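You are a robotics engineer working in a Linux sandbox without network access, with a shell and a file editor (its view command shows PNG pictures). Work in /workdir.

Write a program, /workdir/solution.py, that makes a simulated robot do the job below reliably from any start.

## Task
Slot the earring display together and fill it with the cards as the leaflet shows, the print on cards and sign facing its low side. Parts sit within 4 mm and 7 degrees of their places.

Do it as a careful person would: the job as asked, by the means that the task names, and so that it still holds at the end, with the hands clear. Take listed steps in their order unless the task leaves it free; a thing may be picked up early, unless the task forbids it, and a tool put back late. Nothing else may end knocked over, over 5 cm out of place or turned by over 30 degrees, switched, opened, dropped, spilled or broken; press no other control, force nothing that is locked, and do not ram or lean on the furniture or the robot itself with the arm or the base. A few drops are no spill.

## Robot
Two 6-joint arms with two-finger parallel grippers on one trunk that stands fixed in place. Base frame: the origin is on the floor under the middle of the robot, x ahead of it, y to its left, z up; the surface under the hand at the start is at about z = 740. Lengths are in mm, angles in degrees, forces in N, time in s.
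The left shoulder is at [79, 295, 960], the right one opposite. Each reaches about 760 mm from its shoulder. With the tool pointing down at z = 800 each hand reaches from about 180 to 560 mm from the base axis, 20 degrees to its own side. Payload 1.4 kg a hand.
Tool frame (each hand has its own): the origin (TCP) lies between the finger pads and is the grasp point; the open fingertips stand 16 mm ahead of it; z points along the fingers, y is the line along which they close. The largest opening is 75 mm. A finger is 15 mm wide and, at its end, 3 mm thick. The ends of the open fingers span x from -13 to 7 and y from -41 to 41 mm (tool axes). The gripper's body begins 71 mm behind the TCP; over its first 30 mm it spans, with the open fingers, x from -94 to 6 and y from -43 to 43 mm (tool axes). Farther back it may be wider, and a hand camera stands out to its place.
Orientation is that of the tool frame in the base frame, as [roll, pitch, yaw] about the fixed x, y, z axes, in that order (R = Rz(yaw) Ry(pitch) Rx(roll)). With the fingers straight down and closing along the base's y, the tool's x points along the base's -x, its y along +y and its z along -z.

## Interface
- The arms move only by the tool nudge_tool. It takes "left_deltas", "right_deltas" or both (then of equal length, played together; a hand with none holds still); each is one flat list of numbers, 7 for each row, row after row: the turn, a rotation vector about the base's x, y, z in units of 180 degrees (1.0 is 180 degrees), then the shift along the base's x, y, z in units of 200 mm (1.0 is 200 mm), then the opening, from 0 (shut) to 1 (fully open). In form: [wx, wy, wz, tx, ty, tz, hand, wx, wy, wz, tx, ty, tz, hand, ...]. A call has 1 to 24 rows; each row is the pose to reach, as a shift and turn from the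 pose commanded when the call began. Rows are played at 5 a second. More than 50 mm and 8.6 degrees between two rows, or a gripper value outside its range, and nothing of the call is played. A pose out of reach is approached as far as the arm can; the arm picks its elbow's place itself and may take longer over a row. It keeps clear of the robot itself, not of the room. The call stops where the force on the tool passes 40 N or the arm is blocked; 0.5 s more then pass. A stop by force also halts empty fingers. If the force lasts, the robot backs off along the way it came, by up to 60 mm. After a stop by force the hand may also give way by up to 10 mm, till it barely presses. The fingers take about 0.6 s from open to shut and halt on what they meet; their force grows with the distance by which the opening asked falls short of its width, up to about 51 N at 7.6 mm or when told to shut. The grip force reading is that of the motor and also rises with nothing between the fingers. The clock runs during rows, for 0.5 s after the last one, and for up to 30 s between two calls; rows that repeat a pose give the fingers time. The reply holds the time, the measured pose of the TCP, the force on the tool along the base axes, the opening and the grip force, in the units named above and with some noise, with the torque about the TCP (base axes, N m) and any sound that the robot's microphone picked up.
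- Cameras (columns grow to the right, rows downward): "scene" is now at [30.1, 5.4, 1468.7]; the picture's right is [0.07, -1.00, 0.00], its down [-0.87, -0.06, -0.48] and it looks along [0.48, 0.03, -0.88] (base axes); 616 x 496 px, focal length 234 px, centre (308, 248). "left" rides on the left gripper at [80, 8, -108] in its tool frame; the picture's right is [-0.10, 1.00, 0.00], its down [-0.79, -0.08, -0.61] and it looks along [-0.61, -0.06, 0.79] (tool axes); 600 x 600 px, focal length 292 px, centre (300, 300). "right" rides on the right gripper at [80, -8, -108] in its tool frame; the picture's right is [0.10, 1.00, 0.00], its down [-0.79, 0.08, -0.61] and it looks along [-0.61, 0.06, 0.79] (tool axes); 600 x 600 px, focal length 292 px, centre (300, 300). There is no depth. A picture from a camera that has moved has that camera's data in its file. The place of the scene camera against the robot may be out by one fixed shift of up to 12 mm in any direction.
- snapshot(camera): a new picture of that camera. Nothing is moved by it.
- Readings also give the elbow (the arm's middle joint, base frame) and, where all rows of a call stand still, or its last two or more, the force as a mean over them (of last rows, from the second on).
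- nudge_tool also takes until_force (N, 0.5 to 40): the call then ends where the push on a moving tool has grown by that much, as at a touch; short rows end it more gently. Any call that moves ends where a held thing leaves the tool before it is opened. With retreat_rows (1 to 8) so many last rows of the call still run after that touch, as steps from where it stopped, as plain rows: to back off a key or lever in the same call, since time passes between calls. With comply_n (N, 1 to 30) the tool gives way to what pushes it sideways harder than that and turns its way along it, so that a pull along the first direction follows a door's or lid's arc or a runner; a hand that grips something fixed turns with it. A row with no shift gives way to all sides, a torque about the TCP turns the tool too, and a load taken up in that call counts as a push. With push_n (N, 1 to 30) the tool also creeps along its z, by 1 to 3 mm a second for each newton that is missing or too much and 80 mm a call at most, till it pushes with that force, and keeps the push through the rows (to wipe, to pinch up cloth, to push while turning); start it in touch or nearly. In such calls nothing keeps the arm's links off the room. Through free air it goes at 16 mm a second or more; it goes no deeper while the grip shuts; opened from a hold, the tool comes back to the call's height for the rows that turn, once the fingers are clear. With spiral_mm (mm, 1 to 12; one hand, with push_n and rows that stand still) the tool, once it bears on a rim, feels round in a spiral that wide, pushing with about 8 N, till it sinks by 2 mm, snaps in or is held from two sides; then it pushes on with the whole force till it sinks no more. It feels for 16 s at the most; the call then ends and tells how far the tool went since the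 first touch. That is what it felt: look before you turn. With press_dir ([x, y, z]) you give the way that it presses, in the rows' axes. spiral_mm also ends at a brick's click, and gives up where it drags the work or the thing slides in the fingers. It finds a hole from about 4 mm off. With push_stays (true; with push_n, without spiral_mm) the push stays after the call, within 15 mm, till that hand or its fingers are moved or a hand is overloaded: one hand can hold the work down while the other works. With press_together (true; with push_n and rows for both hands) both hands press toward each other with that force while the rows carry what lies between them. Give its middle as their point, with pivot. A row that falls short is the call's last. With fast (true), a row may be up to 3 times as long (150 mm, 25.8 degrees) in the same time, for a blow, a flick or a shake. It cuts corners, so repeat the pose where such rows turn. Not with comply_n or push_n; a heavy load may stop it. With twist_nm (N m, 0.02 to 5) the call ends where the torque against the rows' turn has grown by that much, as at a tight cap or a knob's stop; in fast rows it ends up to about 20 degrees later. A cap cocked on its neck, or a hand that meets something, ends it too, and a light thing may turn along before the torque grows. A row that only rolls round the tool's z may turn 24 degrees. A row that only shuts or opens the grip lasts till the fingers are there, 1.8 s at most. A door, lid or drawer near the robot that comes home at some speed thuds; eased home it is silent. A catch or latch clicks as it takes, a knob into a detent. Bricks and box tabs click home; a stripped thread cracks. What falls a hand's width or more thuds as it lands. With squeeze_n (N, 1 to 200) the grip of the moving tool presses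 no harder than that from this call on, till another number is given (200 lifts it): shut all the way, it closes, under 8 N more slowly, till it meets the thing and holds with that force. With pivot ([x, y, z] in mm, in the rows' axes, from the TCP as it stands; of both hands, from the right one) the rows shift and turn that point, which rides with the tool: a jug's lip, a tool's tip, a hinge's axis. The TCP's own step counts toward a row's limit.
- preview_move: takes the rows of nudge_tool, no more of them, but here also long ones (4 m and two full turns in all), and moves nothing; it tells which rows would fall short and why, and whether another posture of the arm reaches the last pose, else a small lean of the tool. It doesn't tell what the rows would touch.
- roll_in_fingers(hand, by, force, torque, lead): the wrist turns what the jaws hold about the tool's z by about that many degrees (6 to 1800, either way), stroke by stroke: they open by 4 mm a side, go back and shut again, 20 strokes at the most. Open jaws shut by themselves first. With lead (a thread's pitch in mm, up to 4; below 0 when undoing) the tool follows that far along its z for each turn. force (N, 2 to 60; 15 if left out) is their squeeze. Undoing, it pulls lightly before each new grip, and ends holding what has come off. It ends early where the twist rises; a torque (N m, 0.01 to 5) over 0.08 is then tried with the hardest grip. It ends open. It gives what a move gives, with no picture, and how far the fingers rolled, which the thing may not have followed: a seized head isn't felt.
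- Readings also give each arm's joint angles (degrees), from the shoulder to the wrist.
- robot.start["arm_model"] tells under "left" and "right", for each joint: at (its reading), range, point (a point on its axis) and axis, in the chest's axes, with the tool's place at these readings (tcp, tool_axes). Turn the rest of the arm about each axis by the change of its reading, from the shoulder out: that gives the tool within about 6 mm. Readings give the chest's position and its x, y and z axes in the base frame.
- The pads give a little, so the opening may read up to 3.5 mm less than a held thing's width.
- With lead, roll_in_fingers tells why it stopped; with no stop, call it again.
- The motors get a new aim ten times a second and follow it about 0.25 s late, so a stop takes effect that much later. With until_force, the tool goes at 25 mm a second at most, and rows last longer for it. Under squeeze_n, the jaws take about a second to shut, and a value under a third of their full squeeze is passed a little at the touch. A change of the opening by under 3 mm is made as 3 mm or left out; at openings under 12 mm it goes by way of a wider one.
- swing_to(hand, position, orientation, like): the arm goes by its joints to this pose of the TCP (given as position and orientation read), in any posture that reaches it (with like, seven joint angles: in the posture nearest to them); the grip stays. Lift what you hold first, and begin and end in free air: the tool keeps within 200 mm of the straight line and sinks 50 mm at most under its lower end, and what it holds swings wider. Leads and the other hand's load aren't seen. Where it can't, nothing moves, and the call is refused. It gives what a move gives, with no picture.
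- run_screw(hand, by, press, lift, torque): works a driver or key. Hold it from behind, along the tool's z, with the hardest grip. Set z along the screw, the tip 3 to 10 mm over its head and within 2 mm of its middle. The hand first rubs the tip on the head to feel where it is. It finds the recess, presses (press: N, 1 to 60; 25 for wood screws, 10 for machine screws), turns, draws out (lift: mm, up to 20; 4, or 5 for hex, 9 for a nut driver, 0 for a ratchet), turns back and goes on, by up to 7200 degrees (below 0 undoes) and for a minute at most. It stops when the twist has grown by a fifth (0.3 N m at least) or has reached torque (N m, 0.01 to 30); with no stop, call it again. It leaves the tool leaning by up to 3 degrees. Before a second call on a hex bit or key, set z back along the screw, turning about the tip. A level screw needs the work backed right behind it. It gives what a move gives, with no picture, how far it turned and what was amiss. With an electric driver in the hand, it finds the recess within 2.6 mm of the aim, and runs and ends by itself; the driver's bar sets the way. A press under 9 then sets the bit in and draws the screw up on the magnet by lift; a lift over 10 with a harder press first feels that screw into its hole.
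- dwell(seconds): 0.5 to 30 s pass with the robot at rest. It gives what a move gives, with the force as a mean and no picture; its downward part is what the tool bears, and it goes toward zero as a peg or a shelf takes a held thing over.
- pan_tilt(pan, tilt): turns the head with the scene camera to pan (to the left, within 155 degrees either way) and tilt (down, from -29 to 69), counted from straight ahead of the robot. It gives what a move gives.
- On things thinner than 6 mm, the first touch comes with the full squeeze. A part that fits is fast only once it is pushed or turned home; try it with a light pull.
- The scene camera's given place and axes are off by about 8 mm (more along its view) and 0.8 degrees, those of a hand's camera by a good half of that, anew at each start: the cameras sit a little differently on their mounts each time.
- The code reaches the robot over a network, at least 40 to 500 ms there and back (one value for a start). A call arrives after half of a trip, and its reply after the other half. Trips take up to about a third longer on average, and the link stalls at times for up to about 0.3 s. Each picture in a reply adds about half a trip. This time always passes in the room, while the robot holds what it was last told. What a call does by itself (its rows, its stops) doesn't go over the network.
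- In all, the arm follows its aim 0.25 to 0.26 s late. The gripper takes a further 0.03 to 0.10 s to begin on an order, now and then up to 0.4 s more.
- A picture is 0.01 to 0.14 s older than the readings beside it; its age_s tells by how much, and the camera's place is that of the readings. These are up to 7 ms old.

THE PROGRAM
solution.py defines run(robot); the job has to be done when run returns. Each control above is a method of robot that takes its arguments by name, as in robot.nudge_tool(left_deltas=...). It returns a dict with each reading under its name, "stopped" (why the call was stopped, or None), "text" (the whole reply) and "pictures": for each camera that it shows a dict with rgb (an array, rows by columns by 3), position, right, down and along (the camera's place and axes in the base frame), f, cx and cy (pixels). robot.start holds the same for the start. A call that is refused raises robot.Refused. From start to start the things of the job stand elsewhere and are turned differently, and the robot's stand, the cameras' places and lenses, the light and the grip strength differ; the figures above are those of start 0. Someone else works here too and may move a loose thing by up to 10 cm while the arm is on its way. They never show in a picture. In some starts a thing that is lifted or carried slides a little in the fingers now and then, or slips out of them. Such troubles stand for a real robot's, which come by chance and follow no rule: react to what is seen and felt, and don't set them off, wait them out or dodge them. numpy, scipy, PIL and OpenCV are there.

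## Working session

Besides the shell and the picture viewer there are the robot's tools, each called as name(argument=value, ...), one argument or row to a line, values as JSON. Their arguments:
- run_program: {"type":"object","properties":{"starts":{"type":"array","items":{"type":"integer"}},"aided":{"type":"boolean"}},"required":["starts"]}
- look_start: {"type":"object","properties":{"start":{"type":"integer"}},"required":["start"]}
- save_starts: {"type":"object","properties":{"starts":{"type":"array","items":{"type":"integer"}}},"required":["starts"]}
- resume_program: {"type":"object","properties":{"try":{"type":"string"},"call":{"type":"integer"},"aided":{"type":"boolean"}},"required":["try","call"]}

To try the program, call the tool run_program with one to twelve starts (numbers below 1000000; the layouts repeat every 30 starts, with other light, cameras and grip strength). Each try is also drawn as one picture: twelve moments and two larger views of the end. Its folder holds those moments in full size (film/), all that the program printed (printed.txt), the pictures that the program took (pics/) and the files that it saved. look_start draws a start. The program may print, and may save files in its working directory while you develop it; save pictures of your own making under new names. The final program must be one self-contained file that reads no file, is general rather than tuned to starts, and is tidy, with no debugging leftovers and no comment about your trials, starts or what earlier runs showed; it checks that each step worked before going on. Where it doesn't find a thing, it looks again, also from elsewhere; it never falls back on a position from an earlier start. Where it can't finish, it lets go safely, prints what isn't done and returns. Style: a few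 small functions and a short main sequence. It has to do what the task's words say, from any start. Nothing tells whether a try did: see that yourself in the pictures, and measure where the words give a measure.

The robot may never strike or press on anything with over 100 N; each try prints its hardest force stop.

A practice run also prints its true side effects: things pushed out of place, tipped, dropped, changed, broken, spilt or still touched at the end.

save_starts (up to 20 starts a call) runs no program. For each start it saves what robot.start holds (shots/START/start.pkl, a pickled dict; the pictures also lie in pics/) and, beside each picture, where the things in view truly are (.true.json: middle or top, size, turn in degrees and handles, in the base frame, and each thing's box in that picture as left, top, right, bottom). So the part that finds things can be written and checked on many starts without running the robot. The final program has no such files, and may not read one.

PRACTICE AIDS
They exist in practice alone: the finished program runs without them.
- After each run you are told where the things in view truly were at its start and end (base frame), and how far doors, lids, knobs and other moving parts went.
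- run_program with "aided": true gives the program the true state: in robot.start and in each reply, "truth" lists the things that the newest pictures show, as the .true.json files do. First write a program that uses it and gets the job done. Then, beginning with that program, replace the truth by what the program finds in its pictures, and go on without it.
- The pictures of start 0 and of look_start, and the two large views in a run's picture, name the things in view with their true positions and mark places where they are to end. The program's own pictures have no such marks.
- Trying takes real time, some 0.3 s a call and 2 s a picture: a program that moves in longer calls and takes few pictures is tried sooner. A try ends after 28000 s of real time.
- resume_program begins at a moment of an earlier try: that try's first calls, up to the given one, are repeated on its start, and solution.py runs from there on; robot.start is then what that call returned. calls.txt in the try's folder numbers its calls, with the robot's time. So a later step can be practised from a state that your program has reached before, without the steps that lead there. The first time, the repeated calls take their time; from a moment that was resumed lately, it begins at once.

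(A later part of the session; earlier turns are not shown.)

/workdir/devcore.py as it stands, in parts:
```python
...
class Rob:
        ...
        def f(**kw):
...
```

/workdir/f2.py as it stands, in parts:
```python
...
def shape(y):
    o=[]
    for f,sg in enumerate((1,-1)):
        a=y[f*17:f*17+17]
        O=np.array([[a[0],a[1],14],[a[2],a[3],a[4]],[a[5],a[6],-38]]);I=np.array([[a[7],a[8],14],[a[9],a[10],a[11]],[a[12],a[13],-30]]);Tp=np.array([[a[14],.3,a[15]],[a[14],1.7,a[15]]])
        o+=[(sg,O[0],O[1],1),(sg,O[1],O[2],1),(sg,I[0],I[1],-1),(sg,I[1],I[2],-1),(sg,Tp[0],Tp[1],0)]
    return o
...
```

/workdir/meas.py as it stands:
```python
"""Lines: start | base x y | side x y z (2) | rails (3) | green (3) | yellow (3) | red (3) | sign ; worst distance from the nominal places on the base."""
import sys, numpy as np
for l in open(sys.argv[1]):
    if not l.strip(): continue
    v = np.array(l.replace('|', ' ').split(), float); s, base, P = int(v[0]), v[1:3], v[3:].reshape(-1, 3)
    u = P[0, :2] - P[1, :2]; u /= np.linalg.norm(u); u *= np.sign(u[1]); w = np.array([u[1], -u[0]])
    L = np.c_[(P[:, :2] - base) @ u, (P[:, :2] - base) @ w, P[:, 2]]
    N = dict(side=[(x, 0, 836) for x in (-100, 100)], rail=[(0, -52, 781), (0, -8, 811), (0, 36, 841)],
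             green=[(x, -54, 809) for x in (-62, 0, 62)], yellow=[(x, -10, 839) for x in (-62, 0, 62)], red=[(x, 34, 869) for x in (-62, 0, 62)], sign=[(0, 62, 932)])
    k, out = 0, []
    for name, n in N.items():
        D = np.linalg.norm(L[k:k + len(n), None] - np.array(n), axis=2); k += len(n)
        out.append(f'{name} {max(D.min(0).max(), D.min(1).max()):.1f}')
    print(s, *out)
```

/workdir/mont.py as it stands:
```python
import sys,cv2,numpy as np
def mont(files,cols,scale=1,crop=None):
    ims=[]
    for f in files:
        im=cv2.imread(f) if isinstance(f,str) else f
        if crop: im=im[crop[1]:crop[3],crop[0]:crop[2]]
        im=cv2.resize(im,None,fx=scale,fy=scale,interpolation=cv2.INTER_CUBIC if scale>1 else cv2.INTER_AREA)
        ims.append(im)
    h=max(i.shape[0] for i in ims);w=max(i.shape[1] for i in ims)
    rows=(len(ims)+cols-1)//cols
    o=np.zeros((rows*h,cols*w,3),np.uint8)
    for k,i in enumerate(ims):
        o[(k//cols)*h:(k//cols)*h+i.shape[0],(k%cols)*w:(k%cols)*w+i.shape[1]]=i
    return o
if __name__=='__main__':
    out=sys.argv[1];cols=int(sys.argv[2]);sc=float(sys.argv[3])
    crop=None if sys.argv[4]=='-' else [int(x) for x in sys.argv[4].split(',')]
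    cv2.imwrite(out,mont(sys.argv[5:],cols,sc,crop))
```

run_program(
  starts=[182,183,184,185,186,187,188,189,190,191,192,193],
)

```text
start 182: the program ran to its end; ended at 1553 s after 1016 calls; force stops 0; side effects: none; picture: runs/059_start182/film.png
truly, at the start (base frame, mm): display base middle [553.0, 49.0, 751.0], turned -107.0 degrees; stepped side middle [584.0, -238.0, 834.0], turned -93.0 degrees; stepped side middle [581.0, -290.0, 834.0], turned -93.0 degrees; slotted rail middle [620.0, 407.0, 749.0], turned 82.0 degrees; slotted rail middle [352.0, 3.0, 749.0], turned -88.0 degrees; slotted rail middle [398.0, 160.0, 749.0], turned -90.0 degrees; green earring card middle [497.0, 326.0, 775.0], turned -90.0 degrees; green earring card middle [439.0, 391.0, 775.0], turned -90.0 degrees; green earring card middle [556.0, 260.0, 775.0], turned -90.0 degrees; yellow earring card middle [440.0, 259.0, 775.0], turned -90.0 degrees; yellow earring card middle [555.0, 392.0, 775.0], turned -90.0 degrees; yellow earring card middle [497.0, 392.0, 775.0], turned -90.0 degrees; red earring card middle [555.0, 326.0, 775.0], turned -90.0 degrees; red earring card middle [498.0, 260.0, 775.0], turned -90.0 degrees; red earring card middle [439.0, 325.0, 775.0], turned -90.0 degrees; blue sign middle [586.0, -186.0, 768.0], turned 177.0 degrees
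truly, at the end (base frame, mm): display base middle [406.0, -4.0, 751.0], turned -96.0 degrees; stepped side middle [417.0, 94.0, 836.0], turned -96.0 degrees; stepped side middle [395.0, -103.0, 836.0], turned -96.0 degrees; slotted rail middle [354.0, 2.0, 781.0], turned -96.0 degrees; slotted rail middle [442.0, -9.0, 841.0], turned -97.0 degrees; slotted rail middle [398.0, -3.0, 811.0], turned -96.0 degrees; green earring card middle [344.0, -59.0, 809.0], turned -96.0 degrees; green earring card middle [359.0, 63.0, 809.0], turned -96.0 degrees; green earring card middle [350.0, 3.0, 809.0], turned -96.0 degrees; yellow earring card middle [388.0, -64.0, 839.0], turned -96.0 degrees; yellow earring card middle [401.0, 59.0, 839.0], turned -96.0 degrees; yellow earring card middle [396.0, -3.0, 839.0], turned -96.0 degrees; red earring card middle [447.0, 54.0, 869.0], turned -97.0 degrees; red earring card middle [432.0, -69.0, 869.0], turned -96.0 degrees; red earring card middle [438.0, -8.0, 869.0], turned -97.0 degrees; blue sign middle [468.0, -9.0, 932.0], turned -96.0 degrees

start 183: the program ran to its end; ended at 2063 s after 1267 calls; force stops 0; side effects: none; picture: runs/059_start183/film.png
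truly, at the start (base frame, mm): display base middle [488.0, 23.0, 751.0], turned 149.0 degrees; stepped side middle [354.0, -226.0, 834.0], turned -99.0 degrees; stepped side middle [347.0, -277.0, 834.0], turned -99.0 degrees; slotted rail middle [249.0, 292.0, 749.0], turned -84.0 degrees; slotted rail middle [250.0, 38.0, 749.0], turned -79.0 degrees; slotted rail middle [317.0, 236.0, 749.0], turned -89.0 degrees; green earring card middle [444.0, 299.0, 775.0], turned -78.0 degrees; green earring card middle [374.0, 351.0, 775.0], turned -78.0 degrees; green earring card middle [515.0, 246.0, 775.0], turned -78.0 degrees; yellow earring card middle [401.0, 222.0, 775.0], turned -78.0 degrees; yellow earring card middle [487.0, 375.0, 775.0], turned -78.0 degrees; yellow earring card middle [431.0, 363.0, 775.0], turned -78.0 degrees; red earring card middle [501.0, 311.0, 775.0], turned -78.0 degrees; red earring card middle [458.0, 234.0, 775.0], turned -78.0 degrees; red earring card middle [388.0, 287.0, 775.0], turned -78.0 degrees; blue sign middle [362.0, -174.0, 768.0], turned 171.0 degrees
truly, at the end (base frame, mm): display base middle [411.0, -19.0, 751.0], turned 75.0 degrees; stepped side middle [436.0, 78.0, 836.0], turned -105.0 degrees; stepped side middle [386.0, -116.0, 836.0], turned -105.0 degrees; slotted rail middle [403.0, -17.0, 811.0], turned -105.0 degrees; slotted rail middle [446.0, -28.0, 841.0], turned -105.0 degrees; slotted rail middle [361.0, -6.0, 781.0], turned 75.0 degrees; green earring card middle [345.0, -66.0, 809.0], turned -105.0 degrees; green earring card middle [358.0, -5.0, 809.0], turned -105.0 degrees; green earring card middle [372.0, 55.0, 809.0], turned -105.0 degrees; yellow earring card middle [385.0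, -76.0, 839.0], turned -104.0 degrees; yellow earring card middle [399.0, -16.0, 839.0], turned -105.0 degrees; yellow earring card middle [415.0, 44.0, 839.0], turned -105.0 degrees; red earring card middle [426.0, -87.0, 869.0], turned -105.0 degrees; red earring card middle [459.0, 33.0, 869.0], turned -105.0 degrees; red earring card middle [442.0, -28.0, 869.0], turned -105.0 degrees; blue sign middle [471.0, -35.0, 932.0], turned -105.0 degrees

start 184: the program ran to its end; ended at 2380 s after 1544 calls; force stops 0; side effects: none; picture: runs/059_start184/film.png
truly, at the start (base frame, mm): display base middle [462.0, -201.0, 751.0], turned 2.0 degrees; stepped side middle [451.0, -406.0, 834.0], turned -104.0 degrees; stepped side middle [439.0, -456.0, 834.0], turned -104.0 degrees; slotted rail middle [218.0, 110.0, 749.0], turned -87.0 degrees; slotted rail middle [244.0, -239.0, 749.0], turned 97.0 degrees; slotted rail middle [341.0, 43.0, 749.0], turned -95.0 degrees; green earring card middle [506.0, 114.0, 775.0], turned -117.0 degrees; green earring card middle [485.0, 199.0, 775.0], turned -117.0 degrees; green earring card middle [528.0, 29.0, 775.0], turned -117.0 degrees; yellow earring card middle [425.0, 82.0, 775.0], turned -117.0 degrees; yellow earring card middle [588.0, 146.0, 775.0], turned -117.0 degrees; yellow earring card middle [537.0, 173.0, 775.0], turned -117.0 degrees; red earring card middle [558.0, 87.0, 775.0], turned -117.0 degrees; red earring card middle [476.0, 55.0, 775.0], turned -117.0 degrees; red earring card middle [455.0, 141.0, 775.0], turned -117.0 degrees; blue sign middle [464.0, -355.0, 768.0], turned 166.0 degrees
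truly, at the end (base frame, mm): display base middle [343.0, -126.0, 751.0], turned 78.0 degrees; stepped side middle [364.0, -31.0, 836.0], turned -102.0 degrees; stepped side middle [322.0, -224.0, 836.0], turned -102.0 degrees; slotted rail middle [292.0, -115.0, 781.0], turned -103.0 degrees; slotted rail middle [378.0, -135.0, 841.0], turned 78.0 degrees; slotted rail middle [335.0, -125.0, 811.0], turned -102.0 degrees; green earring card middle [275.0, -175.0, 809.0], turned -103.0 degrees; green earring card middle [302.0, -54.0, 809.0], turned -103.0 degrees; green earring card middle [290.0, -115.0, 809.0], turned -103.0 degrees; yellow earring card middle [319.0, -185.0, 839.0], turned -102.0 degrees; yellow earring card middle [344.0, -63.0, 839.0], turned -102.0 degrees; yellow earring card middle [333.0, -124.0, 839.0], turned -102.0 degrees; red earring card middle [389.0, -74.0, 869.0], turned -103.0 degrees; red earring card middle [376.0, -134.0, 869.0], turned -102.0 degrees; red earring card middle [364.0, -196.0, 869.0], turned -102.0 degrees; blue sign middle [403.0, -140.0, 932.0], turned -102.0 degrees

start 185: the program ran to its end; ended at 2032 s after 1085 calls; force stops 0; side effects: none; picture: runs/059_start185/film.png
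truly, at the start (base frame, mm): display base middle [461.0, -118.0, 751.0], turned 100.0 degrees; stepped side middle [390.0, -341.0, 834.0], turned -90.0 degrees; stepped side middle [390.0, -393.0, 834.0], turned -90.0 degrees; slotted rail middle [241.0, 178.0, 749.0], turned 86.0 degrees; slotted rail middle [301.0, -109.0, 749.0], turned -88.0 degrees; slotted rail middle [295.0, 272.0, 749.0], turned 94.0 degrees; green earring card middle [441.0, 136.0, 775.0], turned -88.0 degrees; green earring card middle [381.0, 200.0, 775.0], turned -88.0 degrees; green earring card middle [501.0, 72.0, 775.0], turned -88.0 degrees; yellow earring card middle [385.0, 68.0, 775.0], turned -88.0 degrees; yellow earring card middle [496.0, 204.0, 775.0], turned -88.0 degrees; yellow earring card middle [438.0, 202.0, 775.0], turned -88.0 degrees; red earring card middle [499.0, 138.0, 775.0], turned -88.0 degrees; red earring card middle [443.0, 70.0, 775.0], turned -88.0 degrees; red earring card middle [383.0, 134.0, 775.0], turned -88.0 degrees; blue sign middle [391.0, -289.0, 768.0], turned 180.0 degrees
truly, at the end (base frame, mm): display base middle [323.0, -125.0, 751.0], turned 88.0 degrees; stepped side middle [327.0, -26.0, 836.0], turned -92.0 degrees; stepped side middle [318.0, -224.0, 836.0], turned -92.0 degrees; slotted rail middle [359.0, -126.0, 841.0], turned 88.0 degrees; slotted rail middle [271.0, -123.0, 781.0], turned -93.0 degrees; slotted rail middle [315.0, -124.0, 811.0], turned 87.0 degrees; green earring card middle [269.0, -60.0, 809.0], turned -93.0 degrees; green earring card middle [267.0, -122.0, 809.0], turned -93.0 degrees; green earring card middle [264.0, -185.0, 809.0], turned -93.0 degrees; yellow earring card middle [309.0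, -186.0, 839.0], turned -93.0 degrees; yellow earring card middle [315.0, -62.0, 839.0], turned -93.0 degrees; yellow earring card middle [310.0, -124.0, 839.0], turned -93.0 degrees; red earring card middle [357.0, -65.0, 869.0], turned -92.0 degrees; red earring card middle [353.0, -188.0, 869.0], turned -92.0 degrees; red earring card middle [355.0, -126.0, 869.0], turned -92.0 degrees; blue sign middle [385.0, -125.0, 932.0], turned -92.0 degrees

start 186: the program ran to its end; ended at 1902 s after 1204 calls; force stops 0; side effects: none; picture: runs/059_start186/film.png
truly, at the start (base frame, mm): display base middle [565.0, -168.0, 751.0], turned -115.0 degrees; stepped side middle [477.0, -439.0, 834.0], turned -83.0 degrees; stepped side middle [484.0, -491.0, 834.0], turned -83.0 degrees; slotted rail middle [333.0, 78.0, 749.0], turned 91.0 degrees; slotted rail middle [338.0, -200.0, 749.0], turned -84.0 degrees; slotted rail middle [393.0, -21.0, 749.0], turned -89.0 degrees; green earring card middle [528.0, 145.0, 775.0], turned -101.0 degrees; green earring card middle [484.0, 221.0, 775.0], turned -101.0 degrees; green earring card middle [571.0, 69.0, 775.0], turned -101.0 degrees; yellow earring card middle [458.0, 92.0, 775.0], turned -101.0 degrees; yellow earring card middle [597.0, 198.0, 775.0], turned -101.0 degrees; yellow earring card middle [541.0, 210.0, 775.0], turned -101.0 degrees; red earring card middle [584.0, 134.0, 775.0], turned -101.0 degrees; red earring card middle [515.0, 80.0, 775.0], turned -101.0 degrees; red earring card middle [471.0, 157.0, 775.0], turned -101.0 degrees; blue sign middle [471.0, -388.0, 768.0], turned -173.0 degrees
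truly, at the end (base frame, mm): display base middle [418.0, -148.0, 751.0], turned -92.0 degrees; stepped side middle [422.0, -49.0, 836.0], turned -92.0 degrees; stepped side middle [415.0, -247.0, 836.0], turned -92.0 degrees; slotted rail middle [454.0, -149.0, 841.0], turned -92.0 degrees; slotted rail middle [410.0, -148.0, 812.0], turned 88.0 degrees; slotted rail middle [366.0, -146.0, 782.0], turned 88.0 degrees; green earring card middle [364.0, -208.0, 809.0], turned -92.0 degrees; green earring card middle [366.0, -84.0, 810.0], turned -92.0 degrees; green earring card middle [362.0, -146.0, 809.0], turned -92.0 degrees; yellow earring card middle [404.0, -209.0, 839.0], turned -92.0 degrees; yellow earring card middle [409.0, -85.0, 840.0], turned -92.0 degrees; yellow earring card middle [406.0, -147.0, 840.0], turned -92.0 degrees; red earring card middle [448.0, -211.0, 869.0], turned -92.0 degrees; red earring card middle [453.0, -87.0, 869.0], turned -92.0 degrees; red earring card middle [452.0, -149.0, 869.0], turned -92.0 degrees; blue sign middle [480.0, -150.0, 932.0], turned -92.0 degrees

start 187: the program ran to its end; ended at 2380 s after 1494 calls; force stops 0; side effects: none; picture: runs/059_start187/film.png
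truly, at the start (base frame, mm): display base middle [465.0, -55.0, 751.0], turned -67.0 degrees; stepped side middle [391.0, -315.0, 834.0], turned -85.0 degrees; stepped side middle [395.0, -367.0, 834.0], turned -85.0 degrees; slotted rail middle [348.0, 231.0, 749.0], turned 91.0 degrees; slotted rail middle [301.0, -72.0, 749.0], turned -80.0 degrees; slotted rail middle [690.0, 228.0, 749.0], turned 72.0 degrees; green earring card middle [501.0, 237.0, 775.0], turned -92.0 degrees; green earring card middle [446.0, 305.0, 775.0], turned -92.0 degrees; green earring card middle [557.0, 168.0, 775.0], turned -92.0 degrees; yellow earring card middle [441.0, 173.0, 775.0], turned -92.0 degrees; yellow earring card middle [562.0, 300.0, 775.0], turned -92.0 degrees; yellow earring card middle [504.0, 303.0, 775.0], turned -92.0 degrees; red earring card middle [559.0, 234.0, 775.0], turned -92.0 degrees; red earring card middle [499.0, 171.0, 775.0], turned -92.0 degrees; red earring card middle [443.0, 239.0, 775.0], turned -92.0 degrees; blue sign middle [386.0, -263.0, 768.0], turned -175.0 degrees
truly, at the end (base frame, mm): display base middle [426.0, -56.0, 751.0], turned -95.0 degrees; stepped side middle [434.0, 42.0, 836.0], turned -95.0 degrees; stepped side middle [418.0, -155.0, 836.0], turned -95.0 degrees; slotted rail middle [418.0, -56.0, 811.0], turned 85.0 degrees; slotted rail middle [462.0, -60.0, 842.0], turned -95.0 degrees; slotted rail middle [374.0, -52.0, 782.0], turned -94.0 degrees; green earring card middle [375.0, 11.0, 809.0], turned -94.0 degrees; green earring card middle [370.0, -50.0, 810.0], turned -94.0 degrees; green earring card middle [365.0, -112.0, 811.0], turned -94.0 degrees; yellow earring card middle [409.0, -117.0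, 839.0], turned -95.0 degrees; yellow earring card middle [419.0, 6.0, 839.0], turned -95.0 degrees; yellow earring card middle [414.0, -55.0, 839.0], turned -95.0 degrees; red earring card middle [453.0, -121.0, 871.0], turned -95.0 degrees; red earring card middle [458.0, -58.0, 870.0], turned -95.0 degrees; red earring card middle [464.0, 3.0, 870.0], turned -95.0 degrees; blue sign middle [487.0, -62.0, 932.0], turned -95.0 degrees

start 188: the program ran to its end; ended at 1615 s after 1054 calls; force stops 0; side effects: none; picture: runs/059_start188/film.png
truly, at the start (base frame, mm): display base middle [504.0, -42.0, 751.0], turned 95.0 degrees; stepped side middle [480.0, -314.0, 834.0], turned -89.0 degrees; stepped side middle [481.0, -366.0, 834.0], turned -89.0 degrees; slotted rail middle [243.0, 145.0, 749.0], turned -104.0 degrees; slotted rail middle [223.0, -166.0, 749.0], turned -92.0 degrees; slotted rail middle [325.0, -112.0, 749.0], turned -70.0 degrees; green earring card middle [411.0, 213.0, 775.0], turned -104.0 degrees; green earring card middle [370.0, 291.0, 775.0], turned -104.0 degrees; green earring card middle [451.0, 135.0, 775.0], turned -104.0 degrees; yellow earring card middle [339.0, 163.0, 775.0], turned -104.0 degrees; yellow earring card middle [483.0, 263.0, 775.0], turned -104.0 degrees; yellow earring card middle [427.0, 277.0, 775.0], turned -104.0 degrees; red earring card middle [467.0, 199.0, 775.0], turned -104.0 degrees; red earring card middle [395.0, 149.0, 775.0], turned -104.0 degrees; red earring card middle [354.0, 227.0, 775.0], turned -104.0 degrees; blue sign middle [479.0, -262.0, 768.0], turned -179.0 degrees
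truly, at the end (base frame, mm): display base middle [423.0, -69.0, 751.0], turned 85.0 degrees; stepped side middle [431.0, 29.0, 836.0], turned -95.0 degrees; stepped side middle [415.0, -168.0, 836.0], turned -95.0 degrees; slotted rail middle [459.0, -72.0, 841.0], turned -95.0 degrees; slotted rail middle [371.0, -65.0, 781.0], turned -95.0 degrees; slotted rail middle [415.0, -69.0, 811.0], turned 85.0 degrees; green earring card middle [374.0, -2.0, 809.0], turned -95.0 degrees; green earring card middle [371.0, -65.0, 809.0], turned -95.0 degrees; green earring card middle [365.0, -127.0, 809.0], turned -95.0 degrees; yellow earring card middle [410.0, -130.0, 839.0], turned -95.0 degrees; yellow earring card middle [416.0, -6.0, 839.0], turned -95.0 degrees; yellow earring card middle [411.0, -68.0, 839.0], turned -95.0 degrees; red earring card middle [459.0, -10.0, 869.0], turned -95.0 degrees; red earring card middle [455.0, -72.0, 869.0], turned -95.0 degrees; red earring card middle [449.0, -134.0, 869.0], turned -95.0 degrees; blue sign middle [484.0, -74.0, 932.0], turned -95.0 degrees

start 189: the program ran to its end; ended at 1913 s after 1238 calls; force stops 0; side effects: none; picture: runs/059_start189/film.png
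truly, at the start (base frame, mm): display base middle [484.0, -21.0, 751.0], turned 9.0 degrees; stepped side middle [447.0, -218.0, 834.0], turned -94.0 degrees; stepped side middle [443.0, -270.0, 834.0], turned -94.0 degrees; slotted rail middle [245.0, 274.0, 749.0], turned -96.0 degrees; slotted rail middle [282.0, -131.0, 749.0], turned 99.0 degrees; slotted rail middle [323.0, 190.0, 749.0], turned -91.0 degrees; green earring card middle [431.0, 266.0, 775.0], turned -86.0 degrees; green earring card middle [369.0, 328.0, 775.0], turned -86.0 degrees; green earring card middle [494.0, 205.0, 775.0], turned -86.0 degrees; yellow earring card middle [378.0, 196.0, 775.0], turned -86.0 degrees; yellow earring card middle [484.0, 336.0, 775.0], turned -86.0 degrees; yellow earring card middle [426.0, 332.0, 775.0], turned -86.0 degrees; red earring card middle [489.0, 271.0, 775.0], turned -86.0 degrees; red earring card middle [436.0, 201.0, 775.0], turned -86.0 degrees; red earring card middle [373.0, 262.0, 775.0], turned -86.0 degrees; blue sign middle [450.0, -166.0, 768.0], turned 176.0 degrees
truly, at the end (base frame, mm): display base middle [410.0, -4.0, 751.0], turned 79.0 degrees; stepped side middle [429.0, 96.0, 836.0], turned -101.0 degrees; stepped side middle [391.0, -101.0, 836.0], turned -101.0 degrees; slotted rail middle [359.0, 6.0, 781.0], turned 79.0 degrees; slotted rail middle [445.0, -10.0, 841.0], turned 79.0 degrees; slotted rail middle [402.0, -1.0, 811.0], turned -101.0 degrees; green earring card middle [368.0, 68.0, 809.0], turned -101.0 degrees; green earring card middle [344.0, -53.0, 809.0], turned -101.0 degrees; green earring card middle [355.0, 7.0, 809.0], turned -101.0 degrees; yellow earring card middle [386.0, -61.0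, 839.0], turned -101.0 degrees; yellow earring card middle [410.0, 61.0, 839.0], turned -101.0 degrees; yellow earring card middle [400.0, -1.0, 839.0], turned -101.0 degrees; red earring card middle [457.0, 51.0, 869.0], turned -101.0 degrees; red earring card middle [445.0, -10.0, 869.0], turned -101.0 degrees; red earring card middle [431.0, -70.0, 869.0], turned -101.0 degrees; blue sign middle [471.0, -13.0, 932.0], turned -101.0 degrees

start 190: the program ran to its end; ended at 2018 s after 1062 calls; force stops 0; side effects: none; picture: runs/059_start190/film.png
truly, at the start (base frame, mm): display base middle [473.0, -74.0, 751.0], turned 163.0 degrees; stepped side middle [409.0, -331.0, 834.0], turned -95.0 degrees; stepped side middle [404.0, -383.0, 834.0], turned -95.0 degrees; slotted rail middle [246.0, 110.0, 749.0], turned -97.0 degrees; slotted rail middle [237.0, -176.0, 749.0], turned -94.0 degrees; slotted rail middle [302.0, 99.0, 749.0], turned -94.0 degrees; green earring card middle [452.0, 186.0, 775.0], turned -99.0 degrees; green earring card middle [405.0, 260.0, 775.0], turned -99.0 degrees; green earring card middle [499.0, 112.0, 775.0], turned -99.0 degrees; yellow earring card middle [384.0, 130.0, 775.0], turned -99.0 degrees; yellow earring card middle [520.0, 242.0, 775.0], turned -99.0 degrees; yellow earring card middle [462.0, 251.0, 775.0], turned -99.0 degrees; red earring card middle [509.0, 177.0, 775.0], turned -99.0 degrees; red earring card middle [442.0, 121.0, 775.0], turned -99.0 degrees; red earring card middle [395.0, 195.0, 775.0], turned -99.0 degrees; blue sign middle [413.0, -279.0, 768.0], turned 175.0 degrees
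truly, at the end (base frame, mm): display base middle [418.0, -99.0, 751.0], turned 87.0 degrees; stepped side middle [423.0, 1.0, 836.0], turned -93.0 degrees; stepped side middle [413.0, -198.0, 836.0], turned -93.0 degrees; slotted rail middle [410.0, -98.0, 811.0], turned -93.0 degrees; slotted rail middle [454.0, -101.0, 841.0], turned -93.0 degrees; slotted rail middle [366.0, -96.0, 781.0], turned -93.0 degrees; green earring card middle [365.0, -33.0, 809.0], turned -93.0 degrees; green earring card middle [359.0, -157.0, 809.0], turned -93.0 degrees; green earring card middle [363.0, -95.0, 809.0], turned -93.0 degrees; yellow earring card middle [404.0, -160.0, 839.0], turned -93.0 degrees; yellow earring card middle [406.0, -98.0, 839.0], turned -93.0 degrees; yellow earring card middle [409.0, -35.0, 839.0], turned -93.0 degrees; red earring card middle [457.0, -39.0, 869.0], turned -93.0 degrees; red earring card middle [450.0, -100.0, 869.0], turned -93.0 degrees; red earring card middle [447.0, -163.0, 869.0], turned -93.0 degrees; blue sign middle [480.0, -102.0, 932.0], turned -93.0 degrees

start 191: the program ran to its end; ended at 2155 s after 1255 calls; force stops 0; side effects: none; picture: runs/059_start191/film.png
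truly, at the start (base frame, mm): display base middle [470.0, -16.0, 751.0], turned 7.0 degrees; stepped side middle [410.0, -255.0, 834.0], turned -107.0 degrees; stepped side middle [395.0, -305.0, 834.0], turned -107.0 degrees; slotted rail middle [223.0, 224.0, 749.0], turned -94.0 degrees; slotted rail middle [220.0, -34.0, 749.0], turned -94.0 degrees; slotted rail middle [275.0, 132.0, 749.0], turned 93.0 degrees; green earring card middle [474.0, 217.0, 775.0], turned -107.0 degrees; green earring card middle [438.0, 297.0, 775.0], turned -107.0 degrees; green earring card middle [510.0, 137.0, 775.0], turned -107.0 degrees; yellow earring card middle [399.0, 171.0, 775.0], turned -107.0 degrees; yellow earring card middle [549.0, 263.0, 775.0], turned -107.0 degrees; yellow earring card middle [493.0, 280.0, 775.0], turned -107.0 degrees; red earring card middle [529.0, 200.0, 775.0], turned -107.0 degrees; red earring card middle [454.0, 154.0, 775.0], turned -107.0 degrees; red earring card middle [418.0, 234.0, 775.0], turned -107.0 degrees; blue sign middle [426.0, -206.0, 768.0], turned 163.0 degrees
truly, at the end (base frame, mm): display base middle [316.0, 1.0, 751.0], turned -81.0 degrees; stepped side middle [300.0, 98.0, 836.0], turned -81.0 degrees; stepped side middle [331.0, -99.0, 836.0], turned -81.0 degrees; slotted rail middle [264.0, -7.0, 781.0], turned -81.0 degrees; slotted rail middle [308.0, -1.0, 811.0], turned -81.0 degrees; slotted rail middle [351.0, 5.0, 841.0], turned -81.0 degrees; green earring card middle [251.0, 53.0, 809.0], turned -81.0 degrees; green earring card middle [260.0, -9.0, 809.0], turned -81.0 degrees; green earring card middle [269.0, -69.0, 809.0], turned -81.0 degrees; yellow earring card middle [313.0,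 -63.0, 839.0], turned -81.0 degrees; yellow earring card middle [294.0, 60.0, 839.0], turned -81.0 degrees; yellow earring card middle [304.0, -2.0, 839.0], turned -81.0 degrees; red earring card middle [337.0, 66.0, 869.0], turned -81.0 degrees; red earring card middle [357.0, -56.0, 869.0], turned -81.0 degrees; red earring card middle [348.0, 5.0, 869.0], turned -81.0 degrees; blue sign middle [377.0, 8.0, 932.0], turned -81.0 degrees

start 192: the program ran to its end; ended at 2004 s after 1238 calls; force stops 0; side effects: none; picture: runs/059_start192/film.png
truly, at the start (base frame, mm): display base middle [594.0, 80.0, 751.0], turned 169.0 degrees; stepped side middle [603.0, -145.0, 834.0], turned -83.0 degrees; stepped side middle [609.0, -196.0, 834.0], turned -83.0 degrees; slotted rail middle [336.0, 295.0, 749.0], turned -93.0 degrees; slotted rail middle [406.0, -186.0, 749.0], turned 88.0 degrees; slotted rail middle [390.0, 141.0, 749.0], turned -85.0 degrees; green earring card middle [511.0, 320.0, 775.0], turned -97.0 degrees; green earring card middle [461.0, 392.0, 775.0], turned -97.0 degrees; green earring card middle [560.0, 247.0, 775.0], turned -97.0 degrees; yellow earring card middle [445.0, 261.0, 775.0], turned -97.0 degrees; yellow earring card middle [576.0, 378.0, 775.0], turned -97.0 degrees; yellow earring card middle [519.0, 385.0, 775.0], turned -97.0 degrees; red earring card middle [568.0, 312.0, 775.0], turned -97.0 degrees; red earring card middle [503.0, 254.0, 775.0], turned -97.0 degrees; red earring card middle [453.0, 327.0, 775.0], turned -97.0 degrees; blue sign middle [597.0, -93.0, 768.0], turned -173.0 degrees
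truly, at the end (base frame, mm): display base middle [406.0, -6.0, 751.0], turned -103.0 degrees; stepped side middle [428.0, 92.0, 836.0], turned -103.0 degrees; stepped side middle [384.0, -103.0, 836.0], turned -103.0 degrees; slotted rail middle [398.0, -4.0, 811.0], turned 77.0 degrees; slotted rail middle [441.0, -14.0, 841.0], turned 78.0 degrees; slotted rail middle [355.0, 5.0, 781.0], turned -102.0 degrees; green earring card middle [339.0, -55.0, 809.0], turned -102.0 degrees; green earring card middle [366.0, 66.0, 809.0], turned -102.0 degrees; green earring card middle [351.0, 6.0, 809.0], turned -102.0 degrees; yellow earring card middle [385.0, -64.0, 839.0], turned -103.0 degrees; yellow earring card middle [394.0, -3.0, 839.0], turned -103.0 degrees; yellow earring card middle [409.0, 57.0, 839.0], turned -103.0 degrees; red earring card middle [450.0, 48.0, 869.0], turned -102.0 degrees; red earring card middle [425.0, -74.0, 869.0], turned -102.0 degrees; red earring card middle [437.0, -12.0, 869.0], turned -102.0 degrees; blue sign middle [466.0, -20.0, 932.0], turned -103.0 degrees

start 193: the program ran to its end; ended at 1625 s after 1014 calls; force stops 0; side effects: none; picture: runs/059_start193/film.png
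truly, at the start (base frame, mm): display base middle [397.0, -9.0, 751.0], turned -22.0 degrees; stepped side middle [403.0, -247.0, 834.0], turned -81.0 degrees; stepped side middle [412.0, -298.0, 834.0], turned -81.0 degrees; slotted rail middle [396.0, 424.0, 749.0], turned -175.0 degrees; slotted rail middle [171.0, -57.0, 749.0], turned -89.0 degrees; slotted rail middle [232.0, 271.0, 749.0], turned 94.0 degrees; green earring card middle [368.0, 235.0, 775.0], turned -88.0 degrees; green earring card middle [307.0, 298.0, 775.0], turned -88.0 degrees; green earring card middle [428.0, 171.0, 775.0], turned -88.0 degrees; yellow earring card middle [312.0, 166.0, 775.0], turned -88.0 degrees; yellow earring card middle [423.0, 303.0, 775.0], turned -88.0 degrees; yellow earring card middle [365.0, 301.0, 775.0], turned -88.0 degrees; red earring card middle [426.0, 237.0, 775.0], turned -88.0 degrees; red earring card middle [370.0, 169.0, 775.0], turned -88.0 degrees; red earring card middle [310.0, 232.0, 775.0], turned -88.0 degrees; blue sign middle [395.0, -195.0, 768.0], turned -171.0 degrees
truly, at the end (base frame, mm): display base middle [416.0, -24.0, 751.0], turned -92.0 degrees; stepped side middle [420.0, 73.0, 836.0], turned -92.0 degrees; stepped side middle [413.0, -125.0, 836.0], turned -92.0 degrees; slotted rail middle [452.0, -27.0, 841.0], turned 88.0 degrees; slotted rail middle [364.0, -23.0, 781.0], turned -92.0 degrees; slotted rail middle [408.0, -25.0, 811.0], turned 88.0 degrees; green earring card middle [362.0, 39.0, 809.0], turned -92.0 degrees; green earring card middle [360.0, -23.0, 809.0], turned -92.0 degrees; green earring card middle [358.0, -84.0, 809.0], turned -92.0 degrees; yellow earring card middle [403.0, -86.0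, 839.0], turned -92.0 degrees; yellow earring card middle [406.0, 37.0, 839.0], turned -92.0 degrees; yellow earring card middle [404.0, -24.0, 839.0], turned -92.0 degrees; red earring card middle [450.0, 36.0, 869.0], turned -92.0 degrees; red earring card middle [446.0, -89.0, 869.0], turned -92.0 degrees; red earring card middle [452.0, -27.0, 869.0], turned -92.0 degrees; blue sign middle [478.0, -26.0, 932.0], turned -92.0 degrees
```

```bash
cd /workdir && cat > t059.txt <<'E'
182|406 -4|417 94 836 395 -103 836|354 2 781 442 -9 841 398 -3 811|344 -59 809 359 63 809 350 3 809|388 -64 839 401 59 839 396 -3 839|447 54 869 432 -69 869 438 -8 869|468 -9 932
183|411 -19|436 78 836 386 -116 836|403 -17 811 446 -28 841 361 -6 781|345 -66 809 358 -5 809 372 55 809|385 -76 839 399 -16 839 415 44 839|426 -87 869 459 33 869 442 -28 869|471 -35 932
184|343 -126|364 -31 836 322 -224 836|292 -115 781 378 -135 841 335 -125 811|275 -175 809 302 -54 809 290 -115 809|319 -185 839 344 -63 839 333 -124 839|389 -74 869 376 -134 869 364 -196 869|403 -140 932
185|323 -125|327 -26 836 318 -224 836|359 -126 841 271 -123 781 315 -124 811|269 -60 809 267 -122 809 264 -185 809|309 -186 839 315 -62 839 310 -124 839|357 -65 869 353 -188 869 355 -126 869|385 -125 932
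186|418 -148|422 -49 836 415 -247 836|454 -149 841 410 -148 812 366 -146 782|364 -208 809 366 -84 810 362 -146 809|404 -209 839 409 -85 840 406 -147 840|448 -211 869 453 -87 869 452 -149 869|480 -150 932
187|426 -56|434 42 836 418 -155 836|418 -56 811 462 -60 842 374 -52 782|375 11 809 370 -50 810 365 -112 811|409 -117 839 419 6 839 414 -55 839|453 -121 871 458 -58 870 464 3 870|487 -62 932
188|423 -69|431 29 836 415 -168 836|459 -72 841 371 -65 781 415 -69 811|374 -2 809 371 -65 809 365 -127 809|410 -130 839 416 -6 839 411 -68 839|459 -10 869 455 -72 869 449 -134 869|484 -74 932
189|410 -4|429 96 836 391 -101 836|359 6 781 445 -10 841 402 -1 811|368 68 809 344 -53 809 355 7 809|386 -61 839 410 61 839 400 -1 839|457 51 869 445 -10 869 431 -70 869|471 -13 932
190|418 -99|423 1 836 413 -198 836|410 -98 811 454 -101 841 366 -96 781|365 -33 809 359 -157 809 363 -95 809|404 -160 839 406 -98 839 409 -35 839|457 -39 869 450 -100 869 447 -163 869|480 -102 932
191|316 1|300 98 836 331 -99 836|264 -7 781 308 -1 811 351 5 841|251 53 809 260 -9 809 269 -69 809|313 -63 839 294 60 839 304 -2 839|337 66 869 357 -56 869 348 5 869|377 8 932
192|406 -6|428 92 836 384 -103 836|398 -4 811 441 -14 841 355 5 781|339 -55 809 366 66 809 351 6 809|385 -64 839 394 -3 839 409 57 839|450 48 869 425 -74 869 437 -12 869|466 -20 932
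193|416 -24|420 73 836 413 -125 836|452 -27 841 364 -23 781 408 -25 811|362 39 809 360 -23 809 358 -84 809|403 -86 839 406 37 839 404 -24 839|450 36 869 446 -89 869 452 -27 869|478 -26 932
E
python3 meas.py t059.txt; cmp solution.py final_057.py && cmp solution.py runs/059_start193/solution.py && echo same
for d in runs/059_*; do echo $d printed:$(cat $d/printed.txt | wc -c) recoveries at: $(grep swing_to $d/calls.txt | awk '{ if ($2-l>15) printf "%s(%d) ", $1, $2; l=$2 }'); done
```

```text
182 side 1.4 rail 1.0 green 2.5 yellow 2.0 red 1.8 sign 1.9
183 side 0.2 rail 0.4 green 2.2 yellow 2.4 red 2.5 sign 0.5
184 side 2.7 rail 1.4 green 2.1 yellow 2.4 red 2.4 sign 1.0
185 side 1.0 rail 0.6 green 2.9 yellow 3.1 red 2.8 sign 2.8
186 side 1.1 rail 1.0 green 2.2 yellow 2.3 red 1.8 sign 0.2
187 side 1.7 rail 1.5 green 3.3 yellow 2.1 red 2.8 sign 1.3
188 side 1.7 rail 0.6 green 1.9 yellow 2.1 red 2.9 sign 0.8
189 side 1.8 rail 1.5 green 2.1 yellow 3.1 red 2.0 sign 2.7
190 side 0.9 rail 0.6 green 2.6 yellow 2.6 red 2.1 sign 0.1
191 side 1.8 rail 1.7 green 3.3 yellow 3.0 red 3.3 sign 2.6
192 side 0.5 rail 0.5 green 2.3 yellow 2.4 red 3.0 sign 0.6
193 side 3.0 rail 1.7 green 2.4 yellow 2.6 red 2.7 sign 0.2
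same
runs/059_start182 printed:0 recoveries at:
runs/059_start183 printed:0 recoveries at: 215(402) 385(694) 437(811)
runs/059_start184 printed:0 recoveries at:
runs/059_start185 printed:0 recoveries at:
runs/059_start186 printed:0 recoveries at:
runs/059_start187 printed:0 recoveries at: 209(389) 381(661) 419(742) 794(1300)
runs/059_start188 printed:0 recoveries at: 478(743)
runs/059_start189 printed:0 recoveries at:
runs/059_start190 printed:0 recoveries at:
runs/059_start191 printed:0 recoveries at:
runs/059_start192 printed:0 recoveries at: 1096(1720)
runs/059_start193 printed:0 recoveries at:
```

```bash
cd /workdir && ls runs/059_start182/film; python3 - <<'E'
import glob,cv2
from mont import mont
ims=[]
for d in sorted(glob.glob('runs/059_*')):
    im=cv2.imread(d+'/film.png')[400:600,995:1245]
    fs=sorted(f for f in glob.glob(d+'/film/*') if f.endswith(('png','jpg')))
    im=cv2.imread(fs[11]); h,w=im.shape[:2]
    im=cv2.resize(im[int(h*.2):int(h*.8),int(w*.2):int(w*.85)],(400,300)); cv2.putText(im,d[-3:],(5,290),0,0.8,(0,255,255),2); ims.append(im)
cv2.imwrite('v/m.png',mont(ims,4))
E
```

```text
00_0s.png
01_46s.png
02_86s.png
03_175s.png
04_243s.png
05_380s.png
06_524s.png
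07_766s.png
08_897s.png
09_1105s.png
10_1297s.png
11_1553s.png
```

View /workdir/v/m.png

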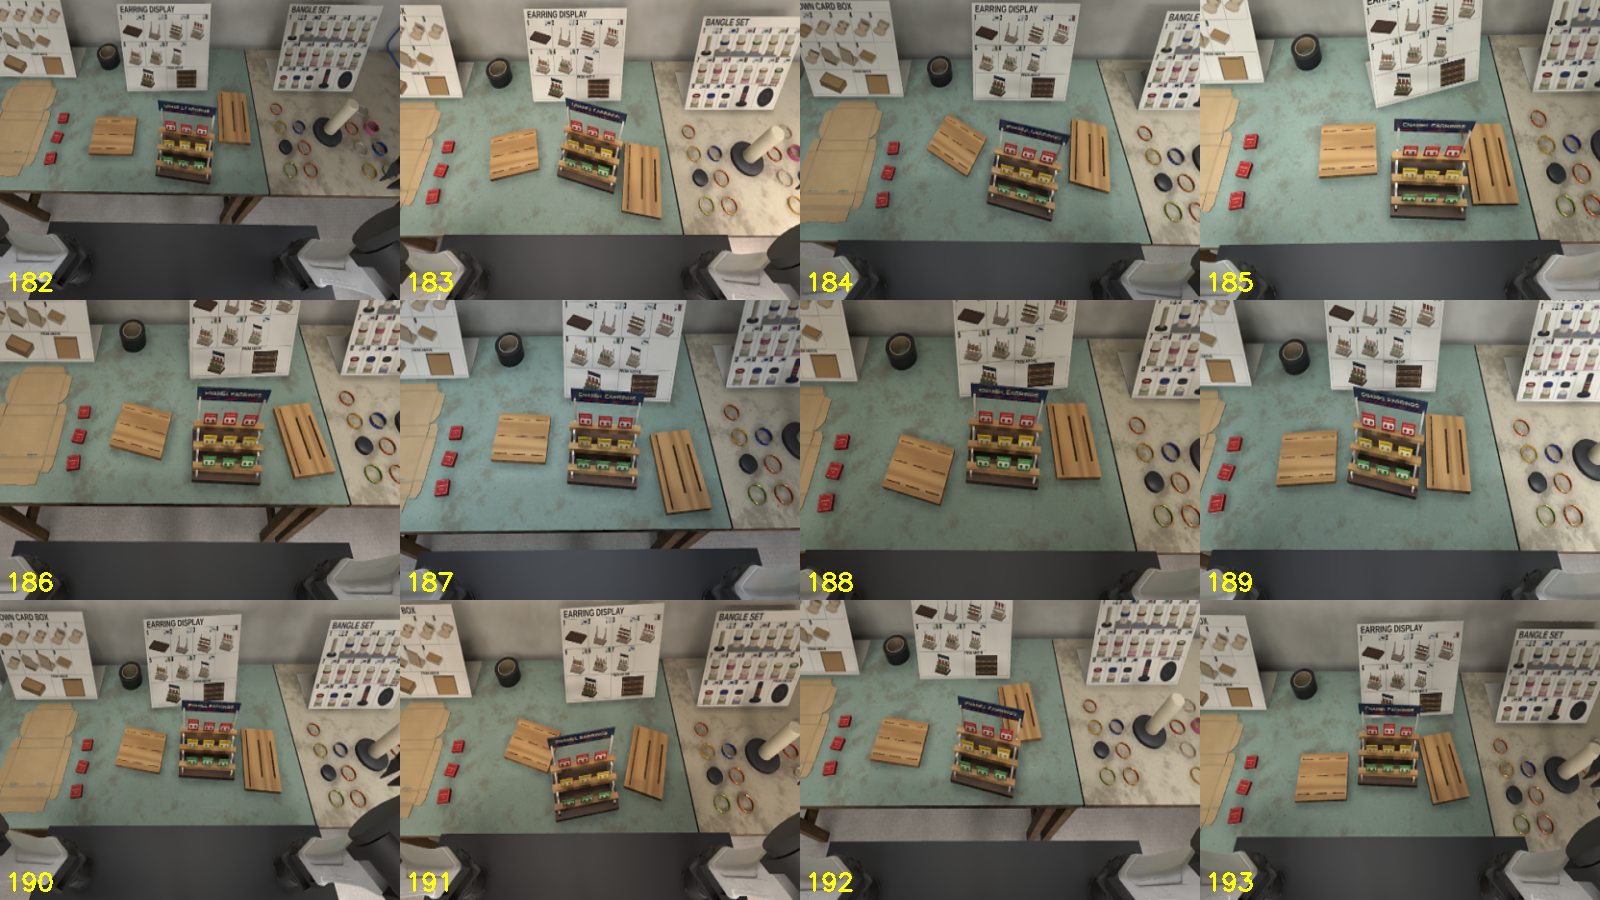

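```bash
cd /workdir && python3 - <<'E'
import glob,cv2
from mont import mont
ims=[]
for s,calls in {183:(215,385,437),187:(209,381,419,794),188:(478,),192:(1096,)}.items():
    fs=sorted((int(f.split('/')[-1].split('_')[0]),f) for f in glob.glob(f'runs/059_start{s}/pics/*_scene.png'))
    print(s,[n for n,_ in fs]); used=0
    for c in calls:
        n,f=next(((n,f) for n,f in fs if n>max(c+25,used)),fs[-1]); used=n
        im=cv2.resize(cv2.imread(f)[160:385,150:470],(512,360),interpolation=cv2.INTER_CUBIC); cv2.putText(im,f'{s} c{c} p{n}',(5,350),0,0.8,(0,255,255),2); ims.append(im)
cv2.imwrite('v/m.png',mont(ims,3))
E
grep -c pan_tilt runs/059_*/calls.txt; cmp solution.py final_057.py && echo final in place
```

```text
183 [0, 7, 51, 259, 261, 437, 439, 490, 492]
187 [0, 8, 53, 250, 252, 431, 433, 471, 473, 858]
188 [0, 8, 51, 532]
192 [0, 7, 51, 1162, 1164]
runs/059_start182/calls.txt:2
runs/059_start183/calls.txt:8
runs/059_start184/calls.txt:2
runs/059_start185/calls.txt:3
runs/059_start186/calls.txt:3
runs/059_start187/calls.txt:9
runs/059_start188/calls.txt:3
runs/059_start189/calls.txt:3
runs/059_start190/calls.txt:2
runs/059_start191/calls.txt:2
runs/059_start192/calls.txt:4
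runs/059_start193/calls.txt:5
final in place
```

View /workdir/v/m.png

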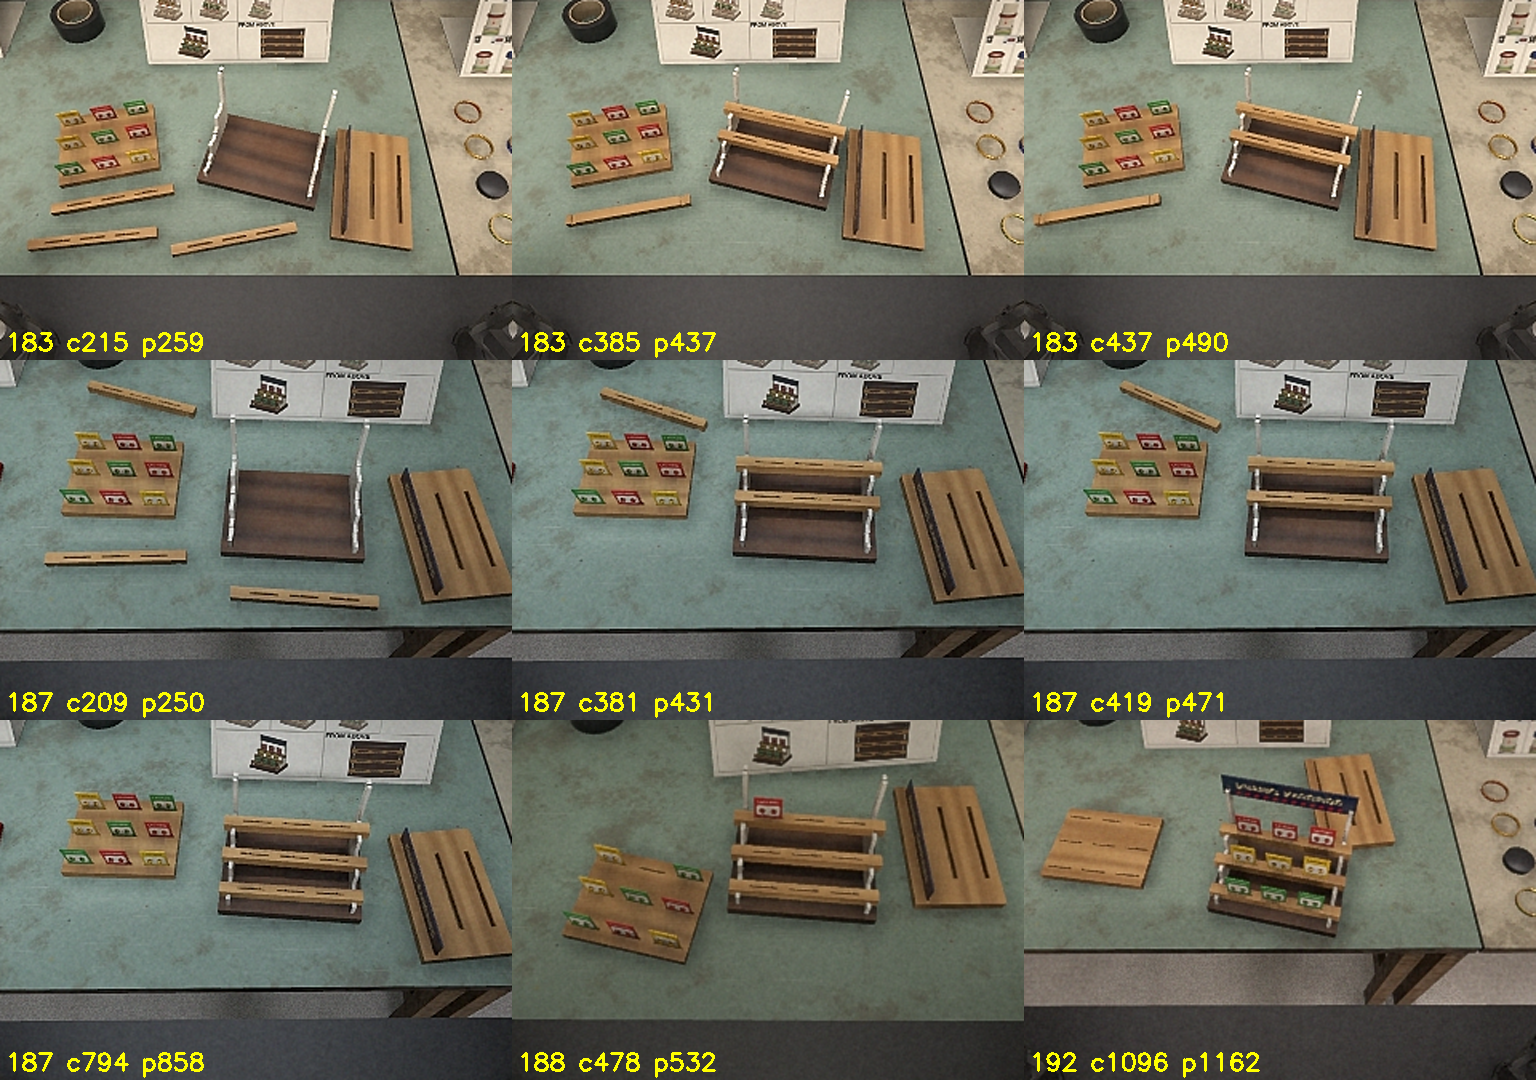

